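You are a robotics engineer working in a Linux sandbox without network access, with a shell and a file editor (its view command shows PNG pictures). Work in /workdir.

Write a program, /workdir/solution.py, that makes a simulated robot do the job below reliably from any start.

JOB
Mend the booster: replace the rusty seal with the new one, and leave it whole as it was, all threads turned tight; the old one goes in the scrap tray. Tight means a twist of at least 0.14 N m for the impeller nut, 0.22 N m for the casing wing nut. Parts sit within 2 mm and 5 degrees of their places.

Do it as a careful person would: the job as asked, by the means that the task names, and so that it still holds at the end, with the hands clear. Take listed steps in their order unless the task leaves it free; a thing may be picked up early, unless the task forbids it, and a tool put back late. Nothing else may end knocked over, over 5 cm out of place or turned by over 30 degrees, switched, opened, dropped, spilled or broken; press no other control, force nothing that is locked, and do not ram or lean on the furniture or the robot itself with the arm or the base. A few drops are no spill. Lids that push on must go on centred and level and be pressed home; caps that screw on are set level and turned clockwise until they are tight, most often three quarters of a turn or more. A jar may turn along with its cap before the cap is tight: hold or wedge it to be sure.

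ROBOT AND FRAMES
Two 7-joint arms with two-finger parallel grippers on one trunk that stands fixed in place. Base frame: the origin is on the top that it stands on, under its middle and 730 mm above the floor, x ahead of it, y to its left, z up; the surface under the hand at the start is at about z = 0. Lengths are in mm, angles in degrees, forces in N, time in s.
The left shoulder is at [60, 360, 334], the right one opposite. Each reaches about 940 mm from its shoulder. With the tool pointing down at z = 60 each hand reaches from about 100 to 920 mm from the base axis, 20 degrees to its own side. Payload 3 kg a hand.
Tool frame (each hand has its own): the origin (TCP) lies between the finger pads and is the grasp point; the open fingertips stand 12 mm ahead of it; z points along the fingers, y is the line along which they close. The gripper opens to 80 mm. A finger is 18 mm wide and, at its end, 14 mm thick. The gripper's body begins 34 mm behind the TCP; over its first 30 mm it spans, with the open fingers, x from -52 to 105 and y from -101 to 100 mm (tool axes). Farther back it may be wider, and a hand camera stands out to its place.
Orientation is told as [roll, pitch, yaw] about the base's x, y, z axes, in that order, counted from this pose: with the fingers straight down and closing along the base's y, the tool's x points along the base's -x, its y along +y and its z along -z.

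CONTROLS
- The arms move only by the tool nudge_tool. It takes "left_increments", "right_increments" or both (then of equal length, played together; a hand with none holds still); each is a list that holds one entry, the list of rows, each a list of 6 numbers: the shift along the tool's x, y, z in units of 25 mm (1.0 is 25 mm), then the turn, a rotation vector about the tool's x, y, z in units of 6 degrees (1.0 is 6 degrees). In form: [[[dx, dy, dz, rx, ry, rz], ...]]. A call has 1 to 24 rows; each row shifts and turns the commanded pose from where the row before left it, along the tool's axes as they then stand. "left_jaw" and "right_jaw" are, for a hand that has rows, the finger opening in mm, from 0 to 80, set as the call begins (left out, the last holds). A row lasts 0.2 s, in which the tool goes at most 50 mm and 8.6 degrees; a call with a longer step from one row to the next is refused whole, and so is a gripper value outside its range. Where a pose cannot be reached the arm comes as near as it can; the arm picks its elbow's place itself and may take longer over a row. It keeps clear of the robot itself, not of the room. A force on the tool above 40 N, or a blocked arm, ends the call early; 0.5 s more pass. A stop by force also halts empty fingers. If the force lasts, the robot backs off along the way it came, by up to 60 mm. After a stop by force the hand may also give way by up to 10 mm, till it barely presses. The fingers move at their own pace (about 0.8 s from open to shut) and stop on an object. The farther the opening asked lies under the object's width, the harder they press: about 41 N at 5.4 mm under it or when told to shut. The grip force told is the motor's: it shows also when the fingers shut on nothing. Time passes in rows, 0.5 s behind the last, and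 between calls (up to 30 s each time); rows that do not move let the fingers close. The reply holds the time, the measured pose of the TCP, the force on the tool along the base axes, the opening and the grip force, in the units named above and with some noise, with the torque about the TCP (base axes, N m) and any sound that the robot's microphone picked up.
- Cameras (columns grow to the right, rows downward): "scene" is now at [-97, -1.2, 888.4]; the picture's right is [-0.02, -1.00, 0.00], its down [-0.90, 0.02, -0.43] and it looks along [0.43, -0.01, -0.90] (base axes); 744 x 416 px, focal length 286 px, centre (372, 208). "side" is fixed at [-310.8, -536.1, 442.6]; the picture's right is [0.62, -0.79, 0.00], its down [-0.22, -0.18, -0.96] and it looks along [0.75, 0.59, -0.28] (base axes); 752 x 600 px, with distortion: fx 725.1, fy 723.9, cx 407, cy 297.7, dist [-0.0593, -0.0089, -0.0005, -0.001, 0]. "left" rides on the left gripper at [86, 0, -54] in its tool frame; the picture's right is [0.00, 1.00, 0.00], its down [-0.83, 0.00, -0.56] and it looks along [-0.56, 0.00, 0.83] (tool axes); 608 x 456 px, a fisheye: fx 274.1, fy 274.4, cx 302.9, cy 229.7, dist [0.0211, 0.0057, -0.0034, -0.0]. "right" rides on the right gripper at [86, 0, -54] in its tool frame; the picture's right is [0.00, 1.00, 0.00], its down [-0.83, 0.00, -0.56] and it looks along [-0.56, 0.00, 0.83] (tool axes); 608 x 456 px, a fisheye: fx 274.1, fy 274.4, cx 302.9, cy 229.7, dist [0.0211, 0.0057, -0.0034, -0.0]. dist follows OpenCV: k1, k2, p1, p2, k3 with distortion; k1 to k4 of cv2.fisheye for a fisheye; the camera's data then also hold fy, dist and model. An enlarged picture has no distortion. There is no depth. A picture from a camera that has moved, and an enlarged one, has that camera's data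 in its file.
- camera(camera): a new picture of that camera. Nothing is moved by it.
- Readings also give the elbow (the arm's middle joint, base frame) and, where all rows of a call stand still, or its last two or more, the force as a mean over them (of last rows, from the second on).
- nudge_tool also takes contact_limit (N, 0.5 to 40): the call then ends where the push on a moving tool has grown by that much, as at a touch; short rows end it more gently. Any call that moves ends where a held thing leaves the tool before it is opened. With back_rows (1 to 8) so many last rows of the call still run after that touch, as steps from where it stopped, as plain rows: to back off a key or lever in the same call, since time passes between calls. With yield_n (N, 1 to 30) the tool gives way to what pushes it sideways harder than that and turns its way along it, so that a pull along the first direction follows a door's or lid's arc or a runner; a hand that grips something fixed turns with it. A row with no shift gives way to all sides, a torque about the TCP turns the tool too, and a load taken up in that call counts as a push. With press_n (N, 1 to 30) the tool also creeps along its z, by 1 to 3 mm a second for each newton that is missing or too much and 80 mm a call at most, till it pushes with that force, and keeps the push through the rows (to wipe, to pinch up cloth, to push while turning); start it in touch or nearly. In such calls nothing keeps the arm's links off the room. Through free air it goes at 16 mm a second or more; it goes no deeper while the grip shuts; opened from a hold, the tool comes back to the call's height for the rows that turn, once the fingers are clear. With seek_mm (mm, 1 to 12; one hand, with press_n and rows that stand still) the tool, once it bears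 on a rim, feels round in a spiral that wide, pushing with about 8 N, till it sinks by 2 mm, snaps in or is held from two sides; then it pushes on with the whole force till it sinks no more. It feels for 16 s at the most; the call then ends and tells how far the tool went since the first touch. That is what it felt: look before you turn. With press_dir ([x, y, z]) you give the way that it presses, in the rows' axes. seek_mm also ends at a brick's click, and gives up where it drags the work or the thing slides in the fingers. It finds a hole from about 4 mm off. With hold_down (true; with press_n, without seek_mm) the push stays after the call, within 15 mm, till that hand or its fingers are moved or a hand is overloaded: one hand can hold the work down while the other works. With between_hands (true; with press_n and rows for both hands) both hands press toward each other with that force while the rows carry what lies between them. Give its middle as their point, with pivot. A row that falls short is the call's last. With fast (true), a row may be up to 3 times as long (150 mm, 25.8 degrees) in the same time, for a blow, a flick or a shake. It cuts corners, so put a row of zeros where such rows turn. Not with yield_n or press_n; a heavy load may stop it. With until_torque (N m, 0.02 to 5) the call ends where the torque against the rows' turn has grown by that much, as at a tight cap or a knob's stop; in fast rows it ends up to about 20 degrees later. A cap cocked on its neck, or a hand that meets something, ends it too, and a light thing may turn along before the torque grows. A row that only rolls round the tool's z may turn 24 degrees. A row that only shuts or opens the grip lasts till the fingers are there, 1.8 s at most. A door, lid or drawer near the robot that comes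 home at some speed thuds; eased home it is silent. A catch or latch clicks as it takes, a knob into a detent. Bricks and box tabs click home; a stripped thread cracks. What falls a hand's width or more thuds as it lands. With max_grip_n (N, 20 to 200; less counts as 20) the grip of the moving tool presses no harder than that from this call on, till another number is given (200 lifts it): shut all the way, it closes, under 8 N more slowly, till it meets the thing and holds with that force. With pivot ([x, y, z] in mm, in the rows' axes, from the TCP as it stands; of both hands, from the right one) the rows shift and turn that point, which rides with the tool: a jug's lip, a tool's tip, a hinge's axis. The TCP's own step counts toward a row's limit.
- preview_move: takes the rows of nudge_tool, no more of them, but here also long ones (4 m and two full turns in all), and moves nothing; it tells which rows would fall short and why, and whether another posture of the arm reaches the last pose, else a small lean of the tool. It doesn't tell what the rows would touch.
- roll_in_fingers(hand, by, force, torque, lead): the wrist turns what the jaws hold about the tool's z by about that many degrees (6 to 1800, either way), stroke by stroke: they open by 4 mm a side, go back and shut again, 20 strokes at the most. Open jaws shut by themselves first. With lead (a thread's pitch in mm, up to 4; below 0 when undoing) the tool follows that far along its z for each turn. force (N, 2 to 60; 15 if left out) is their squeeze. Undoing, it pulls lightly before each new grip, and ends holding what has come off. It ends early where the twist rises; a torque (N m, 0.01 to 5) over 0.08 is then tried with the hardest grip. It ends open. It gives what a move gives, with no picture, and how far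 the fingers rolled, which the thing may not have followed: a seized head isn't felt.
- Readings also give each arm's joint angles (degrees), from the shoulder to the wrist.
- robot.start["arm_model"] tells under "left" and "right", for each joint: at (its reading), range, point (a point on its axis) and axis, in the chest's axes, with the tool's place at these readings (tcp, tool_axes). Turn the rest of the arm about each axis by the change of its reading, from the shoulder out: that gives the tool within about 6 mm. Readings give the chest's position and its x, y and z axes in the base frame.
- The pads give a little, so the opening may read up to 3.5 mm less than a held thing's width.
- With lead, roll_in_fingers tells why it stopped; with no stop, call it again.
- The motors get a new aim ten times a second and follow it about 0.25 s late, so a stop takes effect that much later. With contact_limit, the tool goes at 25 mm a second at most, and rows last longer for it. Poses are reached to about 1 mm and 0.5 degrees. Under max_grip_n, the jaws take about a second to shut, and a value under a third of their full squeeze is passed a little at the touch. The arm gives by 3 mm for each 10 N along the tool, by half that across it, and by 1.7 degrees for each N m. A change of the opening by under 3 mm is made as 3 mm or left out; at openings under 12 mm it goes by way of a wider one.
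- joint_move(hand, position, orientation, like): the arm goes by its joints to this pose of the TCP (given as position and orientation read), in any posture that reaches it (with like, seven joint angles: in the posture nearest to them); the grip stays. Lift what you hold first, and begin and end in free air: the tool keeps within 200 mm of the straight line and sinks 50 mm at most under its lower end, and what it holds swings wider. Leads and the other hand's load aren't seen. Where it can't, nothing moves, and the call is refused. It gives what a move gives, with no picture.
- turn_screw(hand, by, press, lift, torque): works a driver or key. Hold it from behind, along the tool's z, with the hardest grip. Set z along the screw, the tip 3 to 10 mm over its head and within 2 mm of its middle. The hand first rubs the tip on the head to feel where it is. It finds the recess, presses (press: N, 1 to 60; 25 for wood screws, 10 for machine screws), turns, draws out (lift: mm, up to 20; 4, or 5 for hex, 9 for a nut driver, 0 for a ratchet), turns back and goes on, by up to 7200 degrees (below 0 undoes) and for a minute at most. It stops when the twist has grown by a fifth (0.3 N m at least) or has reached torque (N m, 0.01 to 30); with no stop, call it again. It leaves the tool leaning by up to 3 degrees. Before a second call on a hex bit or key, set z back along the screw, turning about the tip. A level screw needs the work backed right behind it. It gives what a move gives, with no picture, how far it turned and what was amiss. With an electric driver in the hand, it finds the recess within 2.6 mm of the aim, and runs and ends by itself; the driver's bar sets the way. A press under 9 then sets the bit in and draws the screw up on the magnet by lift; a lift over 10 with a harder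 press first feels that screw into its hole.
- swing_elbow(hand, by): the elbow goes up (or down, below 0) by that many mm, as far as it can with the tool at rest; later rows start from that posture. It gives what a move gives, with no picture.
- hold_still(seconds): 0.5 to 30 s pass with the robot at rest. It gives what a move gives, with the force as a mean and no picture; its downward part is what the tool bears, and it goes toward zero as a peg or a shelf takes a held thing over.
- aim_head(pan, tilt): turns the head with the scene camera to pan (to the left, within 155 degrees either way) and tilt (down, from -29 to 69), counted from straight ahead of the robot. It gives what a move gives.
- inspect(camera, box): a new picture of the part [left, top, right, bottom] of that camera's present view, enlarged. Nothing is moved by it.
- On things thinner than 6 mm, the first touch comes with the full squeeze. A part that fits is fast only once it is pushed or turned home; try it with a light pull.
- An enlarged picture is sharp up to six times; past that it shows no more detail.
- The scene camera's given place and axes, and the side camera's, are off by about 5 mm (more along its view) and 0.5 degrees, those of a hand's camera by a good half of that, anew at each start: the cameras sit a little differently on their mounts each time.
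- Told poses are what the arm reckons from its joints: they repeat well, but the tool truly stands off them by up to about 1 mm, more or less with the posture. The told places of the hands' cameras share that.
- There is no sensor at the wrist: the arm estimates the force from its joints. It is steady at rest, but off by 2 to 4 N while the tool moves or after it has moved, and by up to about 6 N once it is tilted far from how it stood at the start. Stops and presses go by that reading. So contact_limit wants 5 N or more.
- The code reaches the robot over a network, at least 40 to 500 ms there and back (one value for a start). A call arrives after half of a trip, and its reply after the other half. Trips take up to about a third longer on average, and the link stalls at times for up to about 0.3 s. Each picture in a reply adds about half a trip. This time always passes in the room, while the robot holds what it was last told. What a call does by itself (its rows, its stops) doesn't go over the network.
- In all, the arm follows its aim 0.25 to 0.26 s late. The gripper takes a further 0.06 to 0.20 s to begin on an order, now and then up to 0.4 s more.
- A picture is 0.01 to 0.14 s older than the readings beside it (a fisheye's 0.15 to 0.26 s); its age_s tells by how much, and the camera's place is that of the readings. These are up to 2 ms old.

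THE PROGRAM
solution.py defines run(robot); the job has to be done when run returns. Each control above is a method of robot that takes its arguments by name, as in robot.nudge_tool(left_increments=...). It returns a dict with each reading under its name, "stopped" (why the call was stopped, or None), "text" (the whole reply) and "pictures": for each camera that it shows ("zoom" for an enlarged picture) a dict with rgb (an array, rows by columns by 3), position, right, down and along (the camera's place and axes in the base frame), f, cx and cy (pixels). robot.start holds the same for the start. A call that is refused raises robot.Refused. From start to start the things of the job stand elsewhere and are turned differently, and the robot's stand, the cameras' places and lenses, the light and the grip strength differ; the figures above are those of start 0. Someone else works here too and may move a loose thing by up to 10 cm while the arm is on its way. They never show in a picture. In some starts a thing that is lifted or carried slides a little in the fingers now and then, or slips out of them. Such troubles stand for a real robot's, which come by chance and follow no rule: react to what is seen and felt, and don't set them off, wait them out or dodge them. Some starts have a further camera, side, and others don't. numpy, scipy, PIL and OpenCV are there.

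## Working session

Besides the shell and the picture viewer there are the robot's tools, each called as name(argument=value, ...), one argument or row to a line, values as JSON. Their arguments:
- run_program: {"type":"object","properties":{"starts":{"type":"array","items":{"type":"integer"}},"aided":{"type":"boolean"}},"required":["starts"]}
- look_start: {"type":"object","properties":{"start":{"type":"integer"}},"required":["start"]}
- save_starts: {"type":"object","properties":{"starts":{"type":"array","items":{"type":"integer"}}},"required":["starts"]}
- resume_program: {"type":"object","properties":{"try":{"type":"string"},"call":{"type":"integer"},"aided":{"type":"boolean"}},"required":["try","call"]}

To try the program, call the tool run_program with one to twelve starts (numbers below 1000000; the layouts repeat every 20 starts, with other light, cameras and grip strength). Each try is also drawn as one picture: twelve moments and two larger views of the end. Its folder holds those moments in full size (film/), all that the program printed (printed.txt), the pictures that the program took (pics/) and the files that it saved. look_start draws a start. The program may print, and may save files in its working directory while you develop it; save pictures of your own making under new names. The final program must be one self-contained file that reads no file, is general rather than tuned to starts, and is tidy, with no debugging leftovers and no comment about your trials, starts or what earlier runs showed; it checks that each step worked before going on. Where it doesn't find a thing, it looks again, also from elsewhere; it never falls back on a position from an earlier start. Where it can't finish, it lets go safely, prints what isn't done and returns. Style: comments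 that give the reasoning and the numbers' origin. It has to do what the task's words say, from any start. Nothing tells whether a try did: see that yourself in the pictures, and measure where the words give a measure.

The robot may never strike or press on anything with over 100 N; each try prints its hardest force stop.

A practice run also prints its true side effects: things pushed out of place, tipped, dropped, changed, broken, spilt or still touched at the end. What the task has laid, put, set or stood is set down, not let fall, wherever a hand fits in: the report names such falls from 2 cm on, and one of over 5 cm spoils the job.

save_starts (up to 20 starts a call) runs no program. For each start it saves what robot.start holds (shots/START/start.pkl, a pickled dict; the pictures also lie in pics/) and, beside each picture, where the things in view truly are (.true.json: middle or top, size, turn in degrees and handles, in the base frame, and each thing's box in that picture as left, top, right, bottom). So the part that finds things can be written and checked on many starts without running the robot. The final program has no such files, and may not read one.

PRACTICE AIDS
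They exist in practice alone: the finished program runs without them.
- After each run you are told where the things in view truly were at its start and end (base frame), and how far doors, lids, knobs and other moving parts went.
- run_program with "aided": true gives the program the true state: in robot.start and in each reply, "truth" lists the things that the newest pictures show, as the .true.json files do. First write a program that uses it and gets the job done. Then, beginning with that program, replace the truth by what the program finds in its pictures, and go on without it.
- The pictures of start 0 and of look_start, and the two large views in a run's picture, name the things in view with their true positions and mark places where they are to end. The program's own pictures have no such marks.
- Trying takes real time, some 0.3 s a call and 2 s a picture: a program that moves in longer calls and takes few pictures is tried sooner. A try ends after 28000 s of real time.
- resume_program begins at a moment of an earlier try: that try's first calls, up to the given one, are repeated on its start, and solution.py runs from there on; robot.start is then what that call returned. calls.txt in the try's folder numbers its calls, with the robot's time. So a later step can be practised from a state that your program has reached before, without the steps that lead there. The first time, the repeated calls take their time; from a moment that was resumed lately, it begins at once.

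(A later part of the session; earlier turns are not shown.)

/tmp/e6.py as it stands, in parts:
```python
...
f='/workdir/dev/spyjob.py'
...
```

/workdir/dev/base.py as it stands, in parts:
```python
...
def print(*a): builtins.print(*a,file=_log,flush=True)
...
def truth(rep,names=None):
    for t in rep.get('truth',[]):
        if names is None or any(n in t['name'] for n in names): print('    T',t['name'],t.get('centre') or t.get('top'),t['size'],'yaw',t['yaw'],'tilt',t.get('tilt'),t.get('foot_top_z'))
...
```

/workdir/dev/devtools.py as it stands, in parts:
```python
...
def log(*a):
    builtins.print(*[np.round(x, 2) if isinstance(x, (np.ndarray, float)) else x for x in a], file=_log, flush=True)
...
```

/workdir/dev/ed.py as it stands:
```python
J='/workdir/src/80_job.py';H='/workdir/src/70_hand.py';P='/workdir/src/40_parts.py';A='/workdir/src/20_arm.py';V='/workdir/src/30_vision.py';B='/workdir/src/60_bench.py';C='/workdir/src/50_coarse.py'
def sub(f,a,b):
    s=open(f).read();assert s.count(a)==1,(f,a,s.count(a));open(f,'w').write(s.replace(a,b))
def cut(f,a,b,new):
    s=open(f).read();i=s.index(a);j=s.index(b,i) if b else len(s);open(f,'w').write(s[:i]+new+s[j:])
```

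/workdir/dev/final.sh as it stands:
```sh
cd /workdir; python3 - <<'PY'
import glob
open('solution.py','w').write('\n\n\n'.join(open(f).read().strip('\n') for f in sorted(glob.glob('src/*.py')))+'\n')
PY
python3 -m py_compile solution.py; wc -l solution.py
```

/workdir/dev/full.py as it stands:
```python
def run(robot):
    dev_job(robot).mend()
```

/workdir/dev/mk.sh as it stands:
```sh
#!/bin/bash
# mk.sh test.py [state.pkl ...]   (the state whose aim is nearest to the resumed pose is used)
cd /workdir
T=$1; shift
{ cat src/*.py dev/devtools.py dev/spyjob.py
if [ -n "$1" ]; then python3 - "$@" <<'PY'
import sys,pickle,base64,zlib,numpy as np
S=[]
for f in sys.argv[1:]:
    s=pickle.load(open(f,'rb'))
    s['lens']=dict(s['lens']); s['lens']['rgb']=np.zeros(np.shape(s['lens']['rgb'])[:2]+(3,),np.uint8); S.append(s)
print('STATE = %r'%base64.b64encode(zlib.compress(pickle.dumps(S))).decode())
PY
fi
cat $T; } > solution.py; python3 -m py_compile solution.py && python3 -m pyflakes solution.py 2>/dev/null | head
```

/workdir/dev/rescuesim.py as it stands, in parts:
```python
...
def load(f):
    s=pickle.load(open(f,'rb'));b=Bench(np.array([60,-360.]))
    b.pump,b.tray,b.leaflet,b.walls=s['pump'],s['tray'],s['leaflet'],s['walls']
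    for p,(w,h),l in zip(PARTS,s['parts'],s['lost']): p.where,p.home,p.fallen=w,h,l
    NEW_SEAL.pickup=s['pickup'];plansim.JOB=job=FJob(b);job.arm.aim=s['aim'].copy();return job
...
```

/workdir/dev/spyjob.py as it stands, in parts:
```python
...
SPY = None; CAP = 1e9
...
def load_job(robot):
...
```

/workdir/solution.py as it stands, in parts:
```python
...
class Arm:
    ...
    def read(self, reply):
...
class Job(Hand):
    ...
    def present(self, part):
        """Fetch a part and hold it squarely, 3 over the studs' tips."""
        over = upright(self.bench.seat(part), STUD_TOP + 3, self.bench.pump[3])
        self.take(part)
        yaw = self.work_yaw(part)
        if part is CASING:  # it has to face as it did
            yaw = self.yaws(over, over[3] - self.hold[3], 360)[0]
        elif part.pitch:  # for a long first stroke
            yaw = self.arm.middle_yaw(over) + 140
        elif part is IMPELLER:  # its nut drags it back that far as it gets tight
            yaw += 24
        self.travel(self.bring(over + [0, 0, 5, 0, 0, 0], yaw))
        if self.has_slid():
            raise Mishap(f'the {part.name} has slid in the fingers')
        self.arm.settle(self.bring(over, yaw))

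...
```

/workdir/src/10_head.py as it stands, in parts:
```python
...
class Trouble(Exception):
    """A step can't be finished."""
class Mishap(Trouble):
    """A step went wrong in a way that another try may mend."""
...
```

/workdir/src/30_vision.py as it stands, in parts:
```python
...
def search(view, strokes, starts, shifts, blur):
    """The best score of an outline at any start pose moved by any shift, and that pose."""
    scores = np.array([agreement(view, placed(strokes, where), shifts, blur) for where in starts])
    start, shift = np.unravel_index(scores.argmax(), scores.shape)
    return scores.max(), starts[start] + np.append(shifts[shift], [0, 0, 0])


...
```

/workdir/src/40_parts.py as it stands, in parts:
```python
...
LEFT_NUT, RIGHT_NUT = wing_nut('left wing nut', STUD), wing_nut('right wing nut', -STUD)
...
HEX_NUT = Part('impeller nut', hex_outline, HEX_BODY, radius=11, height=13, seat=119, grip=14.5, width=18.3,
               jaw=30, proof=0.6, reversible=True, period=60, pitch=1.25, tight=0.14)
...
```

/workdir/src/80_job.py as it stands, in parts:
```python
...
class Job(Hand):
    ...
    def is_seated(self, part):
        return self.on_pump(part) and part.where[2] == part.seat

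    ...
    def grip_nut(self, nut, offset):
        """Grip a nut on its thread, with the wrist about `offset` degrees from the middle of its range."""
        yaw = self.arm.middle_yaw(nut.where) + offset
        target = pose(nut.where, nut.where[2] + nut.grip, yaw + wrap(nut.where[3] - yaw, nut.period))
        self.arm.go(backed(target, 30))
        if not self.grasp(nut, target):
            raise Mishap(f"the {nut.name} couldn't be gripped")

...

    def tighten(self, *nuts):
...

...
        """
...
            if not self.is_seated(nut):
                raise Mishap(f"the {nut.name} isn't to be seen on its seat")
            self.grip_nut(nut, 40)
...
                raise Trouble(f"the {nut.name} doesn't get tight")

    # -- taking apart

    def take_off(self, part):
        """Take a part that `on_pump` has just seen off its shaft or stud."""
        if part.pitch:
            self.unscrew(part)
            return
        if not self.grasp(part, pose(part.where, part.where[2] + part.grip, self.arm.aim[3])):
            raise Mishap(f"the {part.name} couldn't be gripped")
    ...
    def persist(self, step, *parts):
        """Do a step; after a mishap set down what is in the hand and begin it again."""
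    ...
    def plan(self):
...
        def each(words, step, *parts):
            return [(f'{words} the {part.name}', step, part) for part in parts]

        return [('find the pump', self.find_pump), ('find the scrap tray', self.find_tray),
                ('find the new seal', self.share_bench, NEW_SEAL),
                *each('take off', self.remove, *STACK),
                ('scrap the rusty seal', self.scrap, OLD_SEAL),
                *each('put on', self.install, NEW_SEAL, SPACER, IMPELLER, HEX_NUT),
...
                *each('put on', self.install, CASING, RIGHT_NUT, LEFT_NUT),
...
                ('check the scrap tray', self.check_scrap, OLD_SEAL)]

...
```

resume_program(
  try="060_start489",
  call=401,
  aided=true,
)

```text
start 489: the program ran to its end; ended at 1703 s after 555 calls; force stops 0; side effects: none; picture: runs/071_start489/film.png
truly, at the start (base frame, mm): new seal middle [253.0, 170.0, 8.0], turned -162.0 degrees; closed pump impeller middle [255.0, 40.0, 113.0], turned -90.0 degrees; blue booster casing middle [243.0, 40.0, 116.0], turned -90.0 degrees; impeller nut middle [255.0, 40.0, 125.0], turned -90.0 degrees; casing wing nut middle [255.0, 98.0, 137.0], turned -90.0 degrees; casing wing nut middle [255.0, -18.0, 137.0], turned -90.0 degrees; scrap tray top [253.0, -102.0, 4.0], turned 93.0 degrees; booster pump leaflet middle [546.0, -22.0, 133.0], turned -89.0 degrees; scrap tray middle [253.0, -102.0, 13.0], turned 93.0 degrees
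truly, at the end (base frame, mm): new seal middle [255.0, 40.0, 90.0], turned 162.0 degrees; closed pump impeller middle [255.0, 40.0, 113.0], turned -76.0 degrees; blue booster casing middle [243.0, 40.0, 116.0], turned -90.0 degrees; impeller nut middle [255.0, 40.0, 125.0], turned 91.0 degrees; casing wing nut middle [255.0, 98.0, 137.0], turned -29.0 degrees; casing wing nut middle [255.0, -18.0, 137.0], turned 36.0 degrees; rusty seal middle [253.0, -101.0, 12.0], turned -86.0 degrees; scrap tray top [253.0, -102.0, 4.0], turned 93.0 degrees; scrap tray middle [253.0, -102.0, 13.0], turned 93.0 degrees; booster pump leaflet middle [546.0, -22.0, 133.0], turned -89.0 degrees
impeller nut [[99.0], [-66.0], [171.0, -171.0]] calls 22 False
impeller nut [[-81.0], [-66.0], [171.0, -171.0]] calls 36 True
impeller nut [[97.0], [-70.0], [171.0, -171.0]] calls 4 True
impeller nut [[95.0], [-71.0], [171.0, -171.0]] calls 4 True
impeller nut [[94.0], [-73.0], [171.0, -171.0]] calls 4 True
impeller nut [[92.0], [-74.0], [171.0, -171.0]] calls 4 True
impeller nut [[90.0], [-76.0], [171.0, -171.0]] calls 4 True
1 [[89.0], [-77.0], [171.0, -171.0]] held -0.01 [-0.13 -0.14 -0.12  0.02  0.07 -0.02] op 18.4
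-1 [[93.0], [-73.0], [171.0, -171.0]] held 0.21 [0.14 0.12 0.22 0.23 0.23 0.15] op 18.4
1 [[90.0], [-76.0], [171.0, -171.0]] held -0.01 [-0.02 -0.14  0.    0.02  0.   -0.08] op 18.4
-1 [[95.0], [-72.0], [171.0, -171.0]] held -0.03 [ 0.02 -0.07 -0.08 -0.05  0.01  0.02] op 18.6
right wing nut [[91.0], [-76.0], [171.0, 65.0]] calls 22 False
left wing nut [[91.0], [-76.0], [54.0, -106.0]] calls 22 False
left wing nut [[91.0], [-76.0], [-123.0, -106.0]] calls 53 True
right wing nut [[91.0], [-76.0], [-28.0, -106.0]] calls 46 True
left wing nut [[91.0], [-76.0], [-28.0, 38.0]] calls 9 True
right wing nut [[91.0], [-76.0], [-29.0, 38.0]] calls 10 True
```

```bash
cd /workdir
python3 - <<'PY'
import sys; sys.path.insert(0,'dev')
from ed import *
cut(J,"    def tighten(self, *nuts):","    # -- taking apart",'''    def tighten(self, *nuts):
        """Turn the nuts tight in turn, round after round; one wing nut alone would tilt the casing.

        A nut that has stopped a brisk turn still yields to a slow one with a fresh, square grip. Flats
        slip sooner than wings, so a hex nut gets more rounds; they bring it to about 0.3 N m.
        """
        for step, nut in itertools.product([8] + [1.5] * (4 if HEX_NUT in nuts else 1), nuts):
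            if not self.is_seated(nut):
                raise Mishap(f"the {nut.name} isn't to be seen on its seat")
            self.grip_nut(nut, 40)
            if not self.drive(nut, 720, step):
                raise Trouble(f"the {nut.name} doesn't get tight")

''')
cut(J,'        """The steps, as (words, method, its parts).','        def each(','        """The steps, as (words, method, its parts)."""\n')
sub(J,"self.tighten, *[HEX_NUT] * 6)","self.tighten, HEX_NUT)")
sub(J,"self.tighten, *[LEFT_NUT, RIGHT_NUT] * 2)","self.tighten, LEFT_NUT, RIGHT_NUT)")
PY
grep -n "dataclass" src/40_parts.py; cat > dev/t51.py <<'PY'
def run(robot):
    job = load_job(robot); nut = HEX_NUT; arm = job.arm
    def true_yaw():
        return [[t['yaw'] for t in SPY.truth.get(n, [])] for n in ('impeller nut', 'closed pump impeller', 'casing wing nut')]
    _drive, _tight, R = job.drive, job.is_tight, []
    def is_tight(nut):
        R.append((arm.twist - np.median(job.idle[-10:]), arm.opening)); return _tight(nut)
    def drive(nut, turn, step):
        R.clear(); t = true_yaw(); r = _drive(nut, turn, step); a = np.array(R)
        print(nut.name, t, 'steps', len(R), r, 'twist', np.round(a[-7:, 0], 2), 'op', a[-3:, 1]); return r
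    job.drive, job.is_tight = drive, is_tight
    plan = job.plan(); k = [s[0] for s in plan].index('put on the impeller')
    for s in plan[k:]: job.persist(*s[1:])
PY
bash dev/mk.sh dev/t51.py runs/060_start489/state_install_impeller.pkl
```

```text
113:@dataclass(eq=False)
```

resume_program(
  try="060_start489",
  call=401,
  aided=true,
)

```text
start 489: the program ran to its end; ended at 1626 s after 507 calls; force stops 0; side effects: none; picture: runs/072_start489/film.png
truly, at the start (base frame, mm): new seal middle [253.0, 170.0, 8.0], turned -162.0 degrees; closed pump impeller middle [255.0, 40.0, 113.0], turned -90.0 degrees; blue booster casing middle [243.0, 40.0, 116.0], turned -90.0 degrees; impeller nut middle [255.0, 40.0, 125.0], turned -90.0 degrees; casing wing nut middle [255.0, 98.0, 137.0], turned -90.0 degrees; casing wing nut middle [255.0, -18.0, 137.0], turned -90.0 degrees; scrap tray top [253.0, -102.0, 4.0], turned 93.0 degrees; booster pump leaflet middle [546.0, -22.0, 133.0], turned -89.0 degrees; scrap tray middle [253.0, -102.0, 13.0], turned 93.0 degrees
truly, at the end (base frame, mm): new seal middle [255.0, 40.0, 90.0], turned 160.0 degrees; white seal spacer middle [255.0, 40.0, 102.0], turned -110.0 degrees; closed pump impeller middle [255.0, 40.0, 113.0], turned -88.0 degrees; blue booster casing middle [244.0, 40.0, 116.0], turned -90.0 degrees; impeller nut middle [255.0, 40.0, 125.0], turned 76.0 degrees; casing wing nut middle [255.0, 98.0, 137.0], turned -18.0 degrees; casing wing nut middle [255.0, -18.0, 137.0], turned 28.0 degrees; rusty seal middle [253.0, -101.0, 12.0], turned -86.0 degrees; scrap tray top [253.0, -102.0, 4.0], turned 93.0 degrees; scrap tray middle [253.0, -102.0, 13.0], turned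 93.0 degrees; booster pump leaflet middle [546.0, -22.0, 133.0], turned -89.0 degrees
impeller nut [[99.0], [-66.0], [171.0, -171.0]] steps 10 False twist [ 0.   -0.12 -0.09 -0.06 -0.07 -0.01 -0.03] op [18.4 18.4 18.4]
impeller nut [[-81.0], [-66.0], [171.0, -171.0]] steps 24 True twist [ 0.11 -0.01 -0.01  0.02  0.26  0.18  0.21] op [18.4 18.6 19.6]
impeller nut [[98.0], [-68.0], [171.0, -171.0]] steps 3 True twist [0.42 0.47 0.5 ] op [18.4 18.4 18.4]
impeller nut [[95.0], [-71.0], [171.0, -171.0]] steps 13 True twist [0.25 0.25 0.33 0.32 0.3  0.26 0.25] op [19.3 19.5 19.6]
impeller nut [[86.0], [-79.0], [171.0, -171.0]] steps 10 True twist [0.43 0.49 0.36 0.46 0.4  0.36 0.37] op [19.3 19.5 19.6]
impeller nut [[79.0], [-85.0], [171.0, -171.0]] steps 8 True twist [0.38 0.4  0.39 0.4  0.41 0.41 0.5 ] op [19.1 19.3 19.5]
right wing nut [[76.0], [-88.0], [171.0, 64.0]] steps 10 False twist [ 0.09  0.28  0.16 -0.01  0.09 -0.    0.02] op [15.1 15.1 15. ]
left wing nut [[76.0], [-88.0], [53.0, -116.0]] steps 10 False twist [-0.01 -0.04  0.11  0.01 -0.02 -0.12  0.02] op [14.7 14.7 14.8]
left wing nut [[76.0], [-88.0], [-122.0, -116.0]] steps 36 True twist [0.04 0.08 0.24 0.08 0.26 0.36 0.6 ] op [14.8 15.  15.1]
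right wing nut [[76.0], [-88.0], [-17.0, -114.0]] steps 32 True twist [0.26 0.36 0.28 0.36 0.38 0.52 0.66] op [15.1 15.1 15.3]
left wing nut [[76.0], [-88.0], [-17.0, 33.0]] steps 24 True twist [-0.02 -0.05  0.02  0.06  0.24  0.4   0.8 ] op [15.  15.1 15.4]
right wing nut [[76.0], [-88.0], [-18.0, 33.0]] steps 26 True twist [0.26 0.34 0.34 0.46 0.5  0.54 0.59] op [15.4 15.4 15.4]
```

```bash
cd /workdir
bash dev/final.sh && python3 dev/lint.py; cp -r src dev/bak/src_v13; bash dev/mk.sh dev/full.py; df -h /workdir | tail -1
```

```text
1956 solution.py
/dev/vda        252G  6.3G   75G   8% /
```

run_program(
  starts=[494,495,496,497,498,499,500,501,502,503,504,507],
  aided=true,
)

```text
start 494: the program ran to its end; ended at 1502 s after 940 calls; force stops 0; side effects: none; picture: runs/073_start494/film.png
truly, at the start (base frame, mm): new seal middle [428.0, 175.0, 8.0], turned -164.0 degrees; blue booster casing middle [293.0, 90.0, 116.0], turned -90.0 degrees; impeller nut middle [305.0, 90.0, 125.0], turned -90.0 degrees; casing wing nut middle [305.0, 148.0, 137.0], turned -90.0 degrees; casing wing nut middle [305.0, 32.0, 137.0], turned -90.0 degrees; scrap tray top [324.0, -66.0, 4.0], turned -126.0 degrees; booster pump leaflet middle [596.0, 168.0, 133.0], turned -97.0 degrees
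truly, at the end (base frame, mm): new seal middle [305.0, 90.0, 90.0], turned -75.0 degrees; blue booster casing middle [294.0, 90.0, 116.0], turned -90.0 degrees; impeller nut middle [305.0, 90.0, 125.0], turned 65.0 degrees; casing wing nut middle [305.0, 148.0, 137.0], turned -19.0 degrees; casing wing nut middle [305.0, 32.0, 137.0], turned 19.0 degrees; rusty seal middle [323.0, -67.0, 12.0], turned -83.0 degrees; scrap tray top [324.0, -66.0, 4.0], turned -126.0 degrees; scrap tray middle [324.0, -66.0, 13.0], turned -126.0 degrees; booster pump leaflet middle [596.0, 168.0, 133.0], turned -97.0 degrees
The booster is mended.

start 495: the program ran to its end; ended at 1539 s after 1011 calls; force stops 0; side effects: none; picture: runs/073_start495/film.png
truly, at the start (base frame, mm): new seal middle [82.0, 62.0, 8.0], turned 88.0 degrees; blue booster casing middle [293.0, 40.0, 116.0], turned -90.0 degrees; impeller nut middle [305.0, 40.0, 125.0], turned -90.0 degrees; casing wing nut middle [305.0, 98.0, 137.0], turned -90.0 degrees; casing wing nut middle [305.0, -18.0, 137.0], turned -90.0 degrees; scrap tray top [271.0, -99.0, 4.0], turned -144.0 degrees; booster pump leaflet middle [488.0, 70.0, 133.0], turned -92.0 degrees
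truly, at the end (base frame, mm): new seal middle [305.0, 40.0, 90.0], turned 11.0 degrees; blue booster casing middle [293.0, 40.0, 116.0], turned -90.0 degrees; casing wing nut middle [305.0, 98.0, 137.0], turned 1.0 degrees; casing wing nut middle [305.0, -18.0, 137.0], turned 11.0 degrees; rusty seal middle [271.0, -99.0, 12.0], turned -85.0 degrees; scrap tray top [271.0, -99.0, 4.0], turned -144.0 degrees; scrap tray middle [271.0, -99.0, 13.0], turned -144.0 degrees; booster pump leaflet middle [488.0, 70.0, 133.0], turned -92.0 degrees
Trying again: the impeller nut slipped out of the fingers.
Trying again: the new seal has slid in the fingers.
Trying again: the casing slipped out of the fingers.
The booster is mended.

start 496: the program ran to its end; ended at 1733 s after 1003 calls; force stops 0; side effects: none; picture: runs/073_start496/film.png
truly, at the start (base frame, mm): new seal middle [313.0, 282.0, 8.0], turned 51.0 degrees; blue booster casing middle [293.0, 140.0, 116.0], turned -90.0 degrees; impeller nut middle [305.0, 140.0, 125.0], turned -90.0 degrees; casing wing nut middle [305.0, 198.0, 137.0], turned -90.0 degrees; casing wing nut middle [305.0, 82.0, 137.0], turned -90.0 degrees; scrap tray top [273.0, 2.0, 4.0], turned -11.0 degrees; booster pump leaflet middle [551.0, 156.0, 133.0], turned -75.0 degrees
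truly, at the end (base frame, mm): new seal middle [305.0, 140.0, 90.0], turned 23.0 degrees; blue booster casing middle [294.0, 140.0, 116.0], turned -90.0 degrees; impeller nut middle [305.0, 140.0, 125.0], turned 74.0 degrees; casing wing nut middle [305.0, 198.0, 137.0], turned 7.0 degrees; casing wing nut middle [305.0, 82.0, 137.0], turned 37.0 degrees; rusty seal middle [273.0, 2.0, 12.0], turned -62.0 degrees; scrap tray top [273.0, 2.0, 4.0], turned -11.0 degrees; scrap tray middle [273.0, 2.0, 13.0], turned -11.0 degrees; booster pump leaflet middle [551.0, 156.0, 133.0], turned -75.0 degrees
Trying again: the casing has slid in the fingers.
Trying again: the left wing nut slipped out of the fingers.
The booster is mended.

start 497: the program ran to its end; ended at 1356 s after 896 calls; force stops 0; side effects: none; picture: runs/073_start497/film.png
truly, at the start (base frame, mm): new seal middle [423.0, -110.0, 8.0], turned -15.0 degrees; blue booster casing middle [293.0, -10.0, 116.0], turned -90.0 degrees; impeller nut middle [305.0, -10.0, 125.0], turned -90.0 degrees; casing wing nut middle [305.0, 48.0, 137.0], turned -90.0 degrees; casing wing nut middle [305.0, -68.0, 137.0], turned -90.0 degrees; scrap tray top [316.0, -159.0, 4.0], turned -130.0 degrees; booster pump leaflet middle [595.0, 47.0, 133.0], turned -82.0 degrees; cream cooling fan middle [425.0, -635.0, 10.0], turned -90.0 degrees; yellow pole coil middle [314.0, -614.0, 20.0], turned 0.0 degrees
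truly, at the end (base frame, mm): new seal middle [305.0, -10.0, 90.0], turned 68.0 degrees; blue booster casing middle [293.0, -10.0, 116.0], turned -90.0 degrees; impeller nut middle [305.0, -10.0, 125.0], turned 75.0 degrees; casing wing nut middle [305.0, 48.0, 137.0], turned -24.0 degrees; casing wing nut middle [305.0, -68.0, 137.0], turned 20.0 degrees; rusty seal middle [317.0, -159.0, 12.0], turned -101.0 degrees; scrap tray top [316.0, -159.0, 4.0], turned -130.0 degrees; scrap tray middle [316.0, -159.0, 13.0], turned -130.0 degrees; booster pump leaflet middle [595.0, 47.0, 133.0], turned -82.0 degrees
The booster is mended.

start 498: the program ran to its end; ended at 1491 s after 945 calls; force stops 0; side effects: none; picture: runs/073_start498/film.png
truly, at the start (base frame, mm): new seal middle [103.0, 55.0, 8.0], turned 4.0 degrees; blue booster casing middle [243.0, -10.0, 116.0], turned -90.0 degrees; impeller nut middle [255.0, -10.0, 125.0], turned -90.0 degrees; casing wing nut middle [255.0, 48.0, 137.0], turned -90.0 degrees; casing wing nut middle [255.0, -68.0, 137.0], turned -90.0 degrees; scrap tray top [235.0, -210.0, 4.0], turned -90.0 degrees; booster pump leaflet middle [538.0, -27.0, 133.0], turned -82.0 degrees; cream cooling fan middle [375.0, -635.0, 10.0], turned -90.0 degrees; scrap tray middle [235.0, -210.0, 13.0], turned -90.0 degrees; yellow pole coil middle [264.0, -614.0, 20.0], turned 0.0 degrees
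truly, at the end (base frame, mm): new seal middle [255.0, -10.0, 90.0], turned -88.0 degrees; blue booster casing middle [243.0, -10.0, 116.0], turned -90.0 degrees; impeller nut middle [255.0, -10.0, 125.0], turned 73.0 degrees; casing wing nut middle [255.0, 48.0, 137.0], turned -13.0 degrees; casing wing nut middle [255.0, -68.0, 137.0], turned 40.0 degrees; rusty seal middle [238.0, -208.0, 12.0], turned 45.0 degrees; scrap tray top [235.0, -210.0, 4.0], turned -90.0 degrees; scrap tray middle [235.0, -210.0, 13.0], turned -90.0 degrees; booster pump leaflet middle [538.0, -27.0, 133.0], turned -82.0 degrees
The booster is mended.

start 499: the program ran to its end; ended at 1503 s after 884 calls; force stops 0; side effects: none; picture: runs/073_start499/film.png
truly, at the start (base frame, mm): new seal middle [406.0, 152.0, 8.0], turned -45.0 degrees; blue booster casing middle [293.0, 40.0, 116.0], turned -90.0 degrees; casing wing nut middle [305.0, 98.0, 137.0], turned -90.0 degrees; casing wing nut middle [305.0, -18.0, 137.0], turned -90.0 degrees; scrap tray top [339.0, -108.0, 4.0], turned 69.0 degrees; booster pump leaflet middle [563.0, 102.0, 133.0], turned -96.0 degrees
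truly, at the end (base frame, mm): new seal middle [305.0, 40.0, 90.0], turned 35.0 degrees; blue booster casing middle [294.0, 40.0, 116.0], turned -90.0 degrees; casing wing nut middle [305.0, 98.0, 137.0], turned -37.0 degrees; casing wing nut middle [305.0, -18.0, 137.0], turned 33.0 degrees; rusty seal middle [339.0, -108.0, 12.0], turned -96.0 degrees; scrap tray top [339.0, -108.0, 4.0], turned 69.0 degrees; scrap tray middle [339.0, -108.0, 13.0], turned 69.0 degrees; booster pump leaflet middle [563.0, 102.0, 133.0], turned -96.0 degrees
The booster is mended.

start 500: the program ran to its end; ended at 2031 s after 1012 calls; force stops 0; side effects: none; picture: runs/073_start500/film.png
truly, at the start (base frame, mm): new seal middle [329.0, 146.0, 8.0], turned -34.0 degrees; closed pump impeller middle [305.0, 40.0, 113.0], turned -90.0 degrees; blue booster casing middle [293.0, 40.0, 116.0], turned -90.0 degrees; impeller nut middle [305.0, 40.0, 125.0], turned -90.0 degrees; casing wing nut middle [305.0, 98.0, 137.0], turned -90.0 degrees; casing wing nut middle [305.0, -18.0, 137.0], turned -90.0 degrees; scrap tray top [281.0, -105.0, 4.0], turned 35.0 degrees; booster pump leaflet middle [537.0, 45.0, 133.0], turned -99.0 degrees; scrap tray middle [281.0, -105.0, 13.0], turned 35.0 degrees
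truly, at the end (base frame, mm): new seal middle [305.0, 40.0, 90.0], turned 172.0 degrees; closed pump impeller middle [305.0, 40.0, 113.0], turned -85.0 degrees; blue booster casing middle [294.0, 40.0, 116.0], turned -90.0 degrees; impeller nut middle [305.0, 40.0, 125.0], turned 74.0 degrees; casing wing nut middle [305.0, 98.0, 137.0], turned 165.0 degrees; casing wing nut middle [305.0, -18.0, 137.0], turned 30.0 degrees; rusty seal middle [283.0, -105.0, 12.0], turned -84.0 degrees; scrap tray top [281.0, -105.0, 4.0], turned 35.0 degrees; scrap tray middle [281.0, -105.0, 13.0], turned 35.0 degrees; booster pump leaflet middle [537.0, 45.0, 133.0], turned -99.0 degrees
Trying again: the left wing nut slipped out of the fingers.
Trying again: the casing slipped out of the fingers.
The booster is mended.

start 501: the program ran to its end; ended at 1528 s after 887 calls; force stops 0; side effects: none; picture: runs/073_start501/film.png
truly, at the start (base frame, mm): new seal middle [380.0, -133.0, 8.0], turned 30.0 degrees; blue booster casing middle [293.0, -10.0, 116.0], turned -90.0 degrees; impeller nut middle [305.0, -10.0, 125.0], turned -90.0 degrees; casing wing nut middle [305.0, 48.0, 137.0], turned -90.0 degrees; casing wing nut middle [305.0, -68.0, 137.0], turned -90.0 degrees; scrap tray top [285.0, -210.0, 4.0], turned -90.0 degrees; booster pump leaflet middle [581.0, 29.0, 133.0], turned -96.0 degrees
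truly, at the end (base frame, mm): new seal middle [305.0, -10.0, 90.0], turned 32.0 degrees; blue booster casing middle [294.0, -10.0, 116.0], turned -90.0 degrees; impeller nut middle [305.0, -10.0, 125.0], turned 67.0 degrees; casing wing nut middle [305.0, 48.0, 137.0], turned -25.0 degrees; casing wing nut middle [305.0, -68.0, 137.0], turned 21.0 degrees; rusty seal middle [286.0, -210.0, 12.0], turned 0.0 degrees; scrap tray top [285.0, -210.0, 4.0], turned -90.0 degrees; scrap tray middle [285.0, -210.0, 13.0], turned -90.0 degrees; booster pump leaflet middle [581.0, 29.0, 133.0], turned -96.0 degrees
The booster is mended.

start 502: the program ran to its end; ended at 1586 s after 1022 calls; force stops 0; side effects: none; picture: runs/073_start502/film.png
truly, at the start (base frame, mm): new seal middle [169.0, 206.0, 8.0], turned 99.0 degrees; blue booster casing middle [293.0, 40.0, 116.0], turned -90.0 degrees; impeller nut middle [305.0, 40.0, 125.0], turned -90.0 degrees; casing wing nut middle [305.0, 98.0, 137.0], turned -90.0 degrees; casing wing nut middle [305.0, -18.0, 137.0], turned -90.0 degrees; scrap tray top [285.0, -160.0, 4.0], turned -90.0 degrees; booster pump leaflet middle [586.0, -82.0, 133.0], turned -85.0 degrees
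truly, at the end (base frame, mm): new seal middle [305.0, 40.0, 90.0], turned 53.0 degrees; blue booster casing middle [294.0, 40.0, 116.0], turned -90.0 degrees; impeller nut middle [305.0, 40.0, 125.0], turned 48.0 degrees; casing wing nut middle [305.0, 98.0, 137.0], turned -30.0 degrees; casing wing nut middle [305.0, -18.0, 137.0], turned 18.0 degrees; rusty seal middle [297.0, -161.0, 12.0], turned -150.0 degrees; scrap tray top [285.0, -160.0, 4.0], turned -90.0 degrees; scrap tray middle [285.0, -160.0, 13.0], turned -90.0 degrees; booster pump leaflet middle [586.0, -82.0, 133.0], turned -85.0 degrees
Trying again: the right wing nut slipped out of the fingers.
The booster is mended.

start 503: the program ran to its end; ended at 1582 s after 976 calls; force stops 0; side effects: none; picture: runs/073_start503/film.png
truly, at the start (base frame, mm): new seal middle [279.0, 171.0, 8.0], turned 50.0 degrees; blue booster casing middle [243.0, -10.0, 116.0], turned -90.0 degrees; casing wing nut middle [255.0, 48.0, 137.0], turned -90.0 degrees; casing wing nut middle [255.0, -68.0, 137.0], turned -90.0 degrees; scrap tray top [235.0, -210.0, 4.0], turned -90.0 degrees; booster pump leaflet middle [495.0, 82.0, 133.0], turned -110.0 degrees
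truly, at the end (base frame, mm): new seal middle [255.0, -10.0, 90.0], turned 21.0 degrees; blue booster casing middle [244.0, -10.0, 116.0], turned -90.0 degrees; impeller nut middle [255.0, -10.0, 125.0], turned 68.0 degrees; casing wing nut middle [255.0, 48.0, 137.0], turned -12.0 degrees; casing wing nut middle [255.0, -68.0, 137.0], turned 23.0 degrees; rusty seal middle [244.0, -207.0, 12.0], turned 16.0 degrees; scrap tray top [235.0, -210.0, 4.0], turned -90.0 degrees; scrap tray middle [235.0, -210.0, 13.0], turned -90.0 degrees; booster pump leaflet middle [495.0, 82.0, 133.0], turned -110.0 degrees
Trying again: the impeller slipped out of the fingers.
The booster is mended.

start 504: the program ran to its end; ended at 1431 s after 967 calls; force stops 0; side effects: none; picture: runs/073_start504/film.png
truly, at the start (base frame, mm): new seal middle [143.0, 265.0, 8.0], turned 28.0 degrees; blue booster casing middle [293.0, 40.0, 116.0], turned -90.0 degrees; impeller nut middle [305.0, 40.0, 125.0], turned -90.0 degrees; casing wing nut middle [305.0, 98.0, 137.0], turned -90.0 degrees; casing wing nut middle [305.0, -18.0, 137.0], turned -90.0 degrees; scrap tray top [285.0, -160.0, 4.0], turned -90.0 degrees; booster pump leaflet middle [545.0, 5.0, 133.0], turned -95.0 degrees
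truly, at the end (base frame, mm): new seal middle [305.0, 40.0, 90.0], turned 2.0 degrees; blue booster casing middle [294.0, 40.0, 116.0], turned -90.0 degrees; impeller nut middle [305.0, 40.0, 125.0], turned 72.0 degrees; casing wing nut middle [305.0, 98.0, 137.0], turned -38.0 degrees; casing wing nut middle [305.0, -18.0, 137.0], turned 22.0 degrees; rusty seal middle [295.0, -161.0, 12.0], turned -150.0 degrees; scrap tray top [285.0, -160.0, 4.0], turned -90.0 degrees; scrap tray middle [285.0, -160.0, 13.0], turned -90.0 degrees; booster pump leaflet middle [545.0, 5.0, 133.0], turned -95.0 degrees
The booster is mended.

start 507: the program ran to its end; ended at 1979 s after 1091 calls; force stops 0; side effects: none; picture: runs/073_start507/film.png
truly, at the start (base frame, mm): new seal middle [116.0, 212.0, 8.0], turned -98.0 degrees; blue booster casing middle [194.0, 90.0, 116.0], turned -90.0 degrees; impeller nut middle [205.0, 90.0, 125.0], turned -90.0 degrees; casing wing nut middle [205.0, 148.0, 137.0], turned -90.0 degrees; casing wing nut middle [205.0, 32.0, 137.0], turned -90.0 degrees; scrap tray top [208.0, -55.0, 4.0], turned -126.0 degrees; booster pump leaflet middle [483.0, -28.0, 133.0], turned -93.0 degrees
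truly, at the end (base frame, mm): new seal middle [205.0, 90.0, 90.0], turned -103.0 degrees; blue booster casing middle [194.0, 90.0, 116.0], turned -91.0 degrees; impeller nut middle [205.0, 90.0, 125.0], turned 84.0 degrees; casing wing nut middle [205.0, 148.0, 137.0], turned 12.0 degrees; casing wing nut middle [205.0, 32.0, 137.0], turned 36.0 degrees; rusty seal middle [210.0, -56.0, 12.0], turned -76.0 degrees; scrap tray top [208.0, -55.0, 4.0], turned -126.0 degrees; scrap tray middle [208.0, -55.0, 13.0], turned -126.0 degrees; booster pump leaflet middle [483.0, -28.0, 133.0], turned -93.0 degrees
Trying again: the impeller slipped out of the fingers.
The booster is mended.
```

```bash
cd /workdir
cat > dev/tw3.py <<'PY'
import re,glob,sys,json,numpy as np
np.set_printoptions(suppress=True)
for d in sorted(glob.glob(sys.argv[1])):
    idle=[]; rounds=[]; cur=None; step=''; grip=0
    for l in open(d+'/log.txt'):
        if l.startswith('STEP'): step=l.split()[1]
        if l.startswith('FIT pump') and step=='tighten':
            cur=[]; t=re.search(r'true \[(.*)\]',l)
            rounds.append((l.split()[2][0],cur,float(t[1].split()[3]) if t else np.nan,float(re.search(r'share ([\d.]+)',l)[1])))
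        m=re.search(r'#(\d+) t\d+ nudge r (\d+) .* Mz ([-\d.]+) op ([\d.]+) g ([\d.]+)',l)
        if m and 'until_torque' in l:
            grip=float(m[5])
            (cur if step=='tighten' else idle).append(float(m[3])-(np.median(idle[-10:]) if step=='tighten' else 0))
    P=json.load(open(d+'/pics.json')); imp=[t['yaw'] for p in P for t in p.get('truth') or [] if t['name']=='closed pump impeller']
    h=[r for r in rounds if r[0]=='i']; w=[r for r in rounds if r[0]!='i']
    print(d[-3:],'g%.0f'%grip,'hex',' '.join('%.2f(%d)'%(np.mean(r[1][-5:]),len(r[1])) for r in h[1:]),'adv',np.round(-np.diff([r[2] for r in h[1:]])),'imp',imp[-1:],'| wings',' '.join('%s%.2f/%.2f'%(r[0],*r[1][-2:]) if len(r[1])>1 else r[0]+'ONE' for r in w),'share %.2f'%min(r[3] for r in rounds))
PY
python3 dev/tw3.py 'runs/073_*'; grep -il "crack" runs/073_*/log.txt; grep -ho "sound[^|]*" runs/073_*/log.txt | sed -E 's/[0-9.]+/N/g' | sort | uniq -c
```

```text
494 g37 hex 0.38(12) 0.12(12) 0.38(7) 0.16(10) adv [10.  8.  4.] imp [-93.0] | wings l0.56/0.68 r0.55/0.81 l0.35/0.62 r0.56/0.85 share 0.74
495 g36 hex 0.55(1) 0.52(2) 0.41(4) 0.36(5) adv [1. 1. 3.] imp [-73.0] | wings l0.56/0.61 r0.47/0.90 l0.52/0.68 r0.42/0.76 share 0.74
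496 g34 hex 0.36(3) 0.44(4) 0.44(6) 0.38(11) adv [2. 4. 5.] imp [-77.0] | wings l0.54/0.74 r0.48/0.74 l0.46/0.68 r0.45/0.58 share 0.78
497 g28 hex 0.31(13) 0.44(3) 0.51(1) 0.44(3) adv [10.  1.  1.] imp [-79.0] | wings l0.51/0.73 r0.51/0.57 l0.43/0.74 r0.55/0.76 share 0.68
498 g44 hex 0.51(2) 0.41(5) 0.54(1) 0.41(5) adv [ 1.  5. -0.] imp [-77.0] | wings l0.36/0.63 r0.35/0.65 l0.57/0.69 r0.51/0.70 share 0.78
499 g36 hex 0.37(3) 0.40(7) 0.37(5) 0.51(2) adv [3. 6. 4.] imp [-81.0] | wings l0.54/0.74 r0.42/0.68 l0.28/0.59 r0.23/0.61 share 0.75
500 g27 hex 0.39(5) 0.44(10) 0.44(3) 0.46(7) adv [5. 8. 2.] imp [-85.0] | wings l0.49/0.59 r0.43/0.69 l0.46/0.76 r0.50/0.72 share 0.72
501 g45 hex 0.41(5) 0.45(10) 0.51(1) 0.55(1) adv [ 4. 10. -0.] imp [-83.0] | wings l0.44/0.82 r0.53/0.82 l0.46/0.67 r0.45/0.73 share 0.73
502 g40 hex 0.19(18) 0.35(13) 0.26(12) 0.31(11) adv [16.  9.  7.] imp [-99.0] | wings l0.57/0.70 r0.40/0.66 l0.56/0.71 r0.42/0.67 share 0.70
503 g34 hex 0.24(14) 0.34(7) 0.38(9) 0.25(9) adv [12.  5.  5.] imp [-81.0] | wings l0.48/0.59 r0.48/0.71 l0.53/0.62 r0.38/0.75 share 0.68
504 g35 hex 0.39(6) 0.43(5) 0.51(2) 0.35(11) adv [5. 4. 1.] imp [-79.0] | wings l0.52/0.62 r0.57/0.88 l0.51/0.71 r0.55/0.84 share 0.74
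507 g44 hex 0.50(3) 0.49(2) 0.49(2) 0.50(6) adv [3. 1. 2.] imp [-82.0] | wings l0.37/0.70 r0.56/1.09 l0.41/0.66 r0.38/0.67 share 0.75
```

```bash
cd /workdir && python3 - <<'PY'
import sys; sys.path.insert(0,'dev')
from ed import *
sub(J,"# its nut drags it back that far as it gets tight\n            yaw += 24","# its nut drags it back about that far as it gets tight\n            yaw += 17")
PY
bash dev/final.sh && python3 dev/lint.py; grep -n -i -E "\b(trial|try [0-9]|run [0-9]|starts? [0-9]|debug|truth|earlier|open\(|pickle|json|sleep)\b" solution.py; grep -n "print(" solution.py; sed -n '/def start_thread/,/# -- taking apart/p;/    def install/,/# -- the whole/p;/def plan/,$p' solution.py
```

```text
1956 solution.py
427:    def misfits(trial):
428:        return np.append(misfit(view, placed(strokes, where + trial @ freedom), matched), 0.5 * trial)
510:        def misfits(trial):
511:            outline = placed(strokes, unpack(trial))
512:            return np.concatenate([trial / expected]
1911:                print(f'Trying again: {mishap}.')
1935:            print(f'Not set aside: {trouble}.')
1948:            print(f'Stopped: {trouble}.')
1952:            print(f'Not done: {undone}.' if steps else 'The booster is mended.')
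    def start_thread(self, nut):
        """Set the held nut on its thread and turn it till it takes. Returns how far it has turned."""
        arm = self.arm
        turn = arm.middle_yaw(self.bench.seat(nut)) - 90 - arm.aim[3]
        for _ in range(3):
            self.lower(nut.seat + 3 * nut.pitch, 6)
            self.stroke(nut, turn)
            if self.is_fast():
                return -turn
            arm.twirl((math.ceil(-turn / ROLL), -turn, 0))
        raise Mishap(f"the {nut.name} doesn't take its thread")

    def is_tight(self, nut):
        """The twist is felt beyond doubt, or it forces the fingers apart.

        The weakest grip is 25 N. On flats 11 long, less the pads' give, that takes 0.2 N m.
        """
        arm = self.arm
        return arm.twist - np.median(self.idle[-10:]) > nut.tight + DOUBT or arm.opening > nut.width + 1.2

    def drive(self, nut, turn, step):
        """Turn the held nut down by up to `turn` degrees, `step` at a time, and let go. True if it got tight.

        The robot's own torque stop is set off by a fast stroke's noise, so it serves only as a guard.
        """
        arm, foot, tight = self.arm, self.carried()[2], False
        end = arm.middle_yaw(self.bench.seat(nut)) - 90
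        while turn > 2 and not tight:
            if arm.aim[3] < end + 2:
                self.regrip(nut, foot, 180)
            before = arm.aim[3]
            if self.stroke(nut, -min(step, turn, before - end), until_torque=0.7) and step > 90:
                self.idle.append(arm.twist)
            gone = max(before - arm.aim[3], 2)  # so that a blocked hand doesn't try for ever
            turn, foot, tight = turn - gone, foot - nut.pitch * gone / 360, self.is_tight(nut)
        self.release(self.bench.seat(nut))
        return tight

    def run_down(self, nut):
        """Screw the held nut on, till just short of its seat."""
        self.drive(nut, 360 * TURNS - self.start_thread(nut), 180)
        if not self.is_seated(nut):
            raise Mishap(f'the {nut.name} binds before it is down')

    def tighten(self, *nuts):
        """Turn the nuts tight in turn, round after round; one wing nut alone would tilt the casing.

        A nut that has stopped a brisk turn still yields to a slow one with a fresh, square grip. Flats
        slip sooner than wings, so a hex nut gets more rounds; they bring it to about 0.3 N m.
        """
        for step, nut in itertools.product([8] + [1.5] * (4 if HEX_NUT in nuts else 1), nuts):
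            if not self.is_seated(nut):
                raise Mishap(f"the {nut.name} isn't to be seen on its seat")
            self.grip_nut(nut, 40)
            if not self.drive(nut, 720, step):
                raise Trouble(f"the {nut.name} doesn't get tight")

    # -- taking apart
    def install(self, part):
        if (part.fallen or not on_bench(part.where)) and self.on_pump(part):  # left there by a mishap
            self.remove(part)
        self.present(part)
        if part.pitch:
            self.run_down(part)
        else:
            self.push_on(part)
        part.home = part.pickup = None

    # -- the whole
    def plan(self):
        """The steps, as (words, method, its parts)."""
        def each(words, step, *parts):
            return [(f'{words} the {part.name}', step, part) for part in parts]

        return [('find the pump', self.find_pump), ('find the scrap tray', self.find_tray),
                ('find the new seal', self.share_bench, NEW_SEAL),
                *each('take off', self.remove, *STACK),
                ('scrap the rusty seal', self.scrap, OLD_SEAL),
                *each('put on', self.install, NEW_SEAL, SPACER, IMPELLER, HEX_NUT),
                ('tighten the impeller nut', self.tighten, HEX_NUT),
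                *each('put on', self.install, CASING, RIGHT_NUT, LEFT_NUT),
                ('tighten the wing nuts', self.tighten, LEFT_NUT, RIGHT_NUT),
                ('check the scrap tray', self.check_scrap, OLD_SEAL)]

    def withdraw(self):
        """Set down whatever is still held, and lift the hand clear."""
        arm = self.arm
        try:
            self.empty_hand()
        except (Trouble, self.robot.Refused) as trouble:
            print(f'Not set aside: {trouble}.')
        if self.held:  # then on whatever lies under it
            arm.go(arm.raised(-self.carried()[2] - 3), step=3, contact_limit=8)
            self.release(self.carried())
        arm.go(aloft(arm.aim), pose(aloft(arm.aim), max(arm.aim[2], 330), arm.aim[3]))

    def mend(self):
        steps = self.plan()
        try:
            while steps:
                self.persist(*steps[0][1:])
                steps.pop(0)
        except (Trouble, self.robot.Refused) as trouble:
            print(f'Stopped: {trouble}.')
        finally:
            self.withdraw()
            undone = ', '.join(step[0] for step in steps)
            print(f'Not done: {undone}.' if steps else 'The booster is mended.')


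def run(robot):
    Job(robot).mend()
```

```bash
cd /workdir && cat src/30_vision.py src/50_coarse.py src/60_bench.py | grep -n -E '#|"""' | cut -c1-170
```

```text
1:# ------------------------------------------------------------------ pictures
3:BENCH = np.array([330.0, 0.0, 0.0])  # middle of the area that both arms can work in
7:    """A picture with its camera.
10:    """
36:        """Pixels per mm at a point."""
41:        """Colour structure tensor, scaled so that a step of n grey levels gives n squared."""
45:            gain = math.sqrt(2 * math.pi * (blur ** 2 + 1)) / 8  # Sobel's weights add up to 8
51:        """Edge strength across and along the given normals."""
58:        """log(R/B), log(R/G) and log brightness: shade changes only the last."""
63:        """Take the wood's tint from a wide view, in which most of the bench is bare."""
70:        """A map from 0 to 1 of one colour, judged against the wood so that the cast drops out."""
77:            # Against wood, log(R/B) is -1.4 on the pump, -0.35 on grey and white and +0.6 on brass;
78:            # log(R/G) is +0.4 on rust and +1 on the tray.
89:        """Middles and normals in the picture of short 3-D strokes [..., 2, 3]."""
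97:    """The point nearest to the lines of sight from each view to its point."""
109:    """A level circle, or an arc of it, as short strokes."""
131:    """Axes of a part at [x, y, z, yaw, tilt about base x, tilt about base y]."""
136:    """The `where` of a part with these axes."""
147:    """For each stroke the nearest edge within `reach` pixels: its place, normal and weight."""
153:    # An edge peaks across the stroke and runs within 27 degrees of it; under 5 levels it is grain.
168:    """Pull an outline onto the picture's edges.
172:    """
180:    for reach in (1.2, 0.8, 0.5, 0.35):  # mm
188:    """The share of an outline that lies on edges, among the strokes of its worst direction.
191:    """
198:    """How well an outline lies on the picture's edges when moved by each shift; `blur` is in mm."""
201:    for some in np.array_split(shifts, 1 + len(shifts) // 4000):  # cv2.remap takes only so many
203:        # Past 20 grey levels an edge counts little more, so that glints don't outvote the outline.
209:    """The best score of an outline at any start pose moved by any shift, and that pose."""
216:    """Coarse search by colour. `patches` holds (strokes, colour map) pairs that should agree.
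219:    """
233:    """Level shifts that fill a disc."""
240:    """The hand camera's mounting error and a fixed part's pose, from views all round that part."""
246:    expected = np.array([3, 3, 5, 0.3, 0.3, 0.3, 9, 9, 9])  # the mount's stated tolerance
252:            # At first the views disagree by millimetres, so each finds the part on its own.
270:    """The camera on a hand, with what has been learnt about it."""
285:        """An enlarged picture of what lies within `radius` of a point."""
294:# ------------------------------------------------------------------ the big things
296:SPOTTED = 0.5  # a thing in plain view scores 0.7 or more
300:    """The leaflet's face, 420 x 306 mm, leaning back 30 degrees; its origin is the middle of its foot."""
321:    """A red patch of about its size first, then its rim, which is 4.5 wide round a floor of 100 x 80."""
331:    """Only a first guess: a grey dot of its size with wood all round."""
337:    """The x and y at which the bench ends, ahead and on the left: where no 50 mm of wood are seen."""
343:# ------------------------------------------------------------------ keeping clear
345:MARGIN = 6.0  # between the hand and anything that it isn't meant to touch
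346:ROOMY = 12.0  # the same where there is a choice of place
347:WORKPLACE = 575.0  # of the bench to each side of the pump
351:    """The hand as boxes [middle, half size] in tool axes, as measured in pictures and by touch."""
353:    boxes = [[(0, 0, 2), (9.5, half + 14.5, 10.4)],  # fingers
354:             [(0, 0, -21), (11, half + 27, 13)],  # their shanks
355:             [(0, 0, -95), (27, 103, 61)],  # body
356:             [(27, 0, -67), (81, 17, 26)],  # camera and its bracket
357:             [(0, 0, -175), (46, 46, 90)]]  # flange and last joint
373:    """Base plate, shaft, motor, terminal box, feet, lugs and studs, as balls [x, y, z, radius]."""
393:    """Its face and the prop behind, oversize for the head camera's error; `slim` is true size low down."""
400:    """Balls so large that they are flat, set 25 nearer for the head camera's error."""
405:    """The next workplace, on the right: low parts at its border, and its own leaflet farther in."""
411:    """The left arm's base, and the head's post with its pedestal and the crossbar that juts out ahead."""
419:    """What stands where, and how near the hand would come to it."""
424:        self.barred = []  # poses that the arm failed to get to
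430:        """Everything but these parts; with `homes`, also the others as they will stand when set aside."""
445:        """Those of the places at which nothing else is known to be."""
453:        """True if what looks like the part there is its twin, or something known that lies on the bench."""
460:        """True for the part of the bench that belongs to this job, less a hand's breadth at its sides."""
465:        """Points, `step` apart, that cover the bench as far as the hand's camera gets."""
474:        """The least distance between the hand and anything else over these poses, up to 30."""
482:            # The wrist's bend lies 88 toward the shoulder and reaches 135 to each side.
490:        """Places in reach with room for a part, the handiest first; none beside the head's post."""
495:        handy = self.shoulder + [360, 100]  # where the wrist is free to turn and lean
499:        """True if the part, set aside like that, would leave the hand less room at another."""
```

```bash
cd /workdir && python3 - <<'PY'
import sys,re; sys.path.insert(0,'dev')
from ed import *
sub(J,"if not self.drive(nut, 720, step):","if not self.drive(nut, 3 * 360, step):  # one that looks seated may still be 2.5 mm up")
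s=open(V).read(); print(len(re.findall(r'\bamounts\b',s))); open(V,'w').write(re.sub(r'\btrial\b','amounts',s))
PY
bash dev/final.sh && python3 dev/lint.py; python3 -m pyflakes solution.py 2>&1 | head -3; awk 'length>110' solution.py; rm -rf dev/bak/src_v14; cp -r src dev/bak/src_v14; cp solution.py dev/bak/solution_v14.py; ls runs | sed 's/.*start//' | sort -n | uniq | tail -14 | tr '\n' ' '
```

```text
5
1956 solution.py
python3.13: No module named pyflakes
492 493 494 495 496 497 498 499 500 501 502 503 504 507 
```

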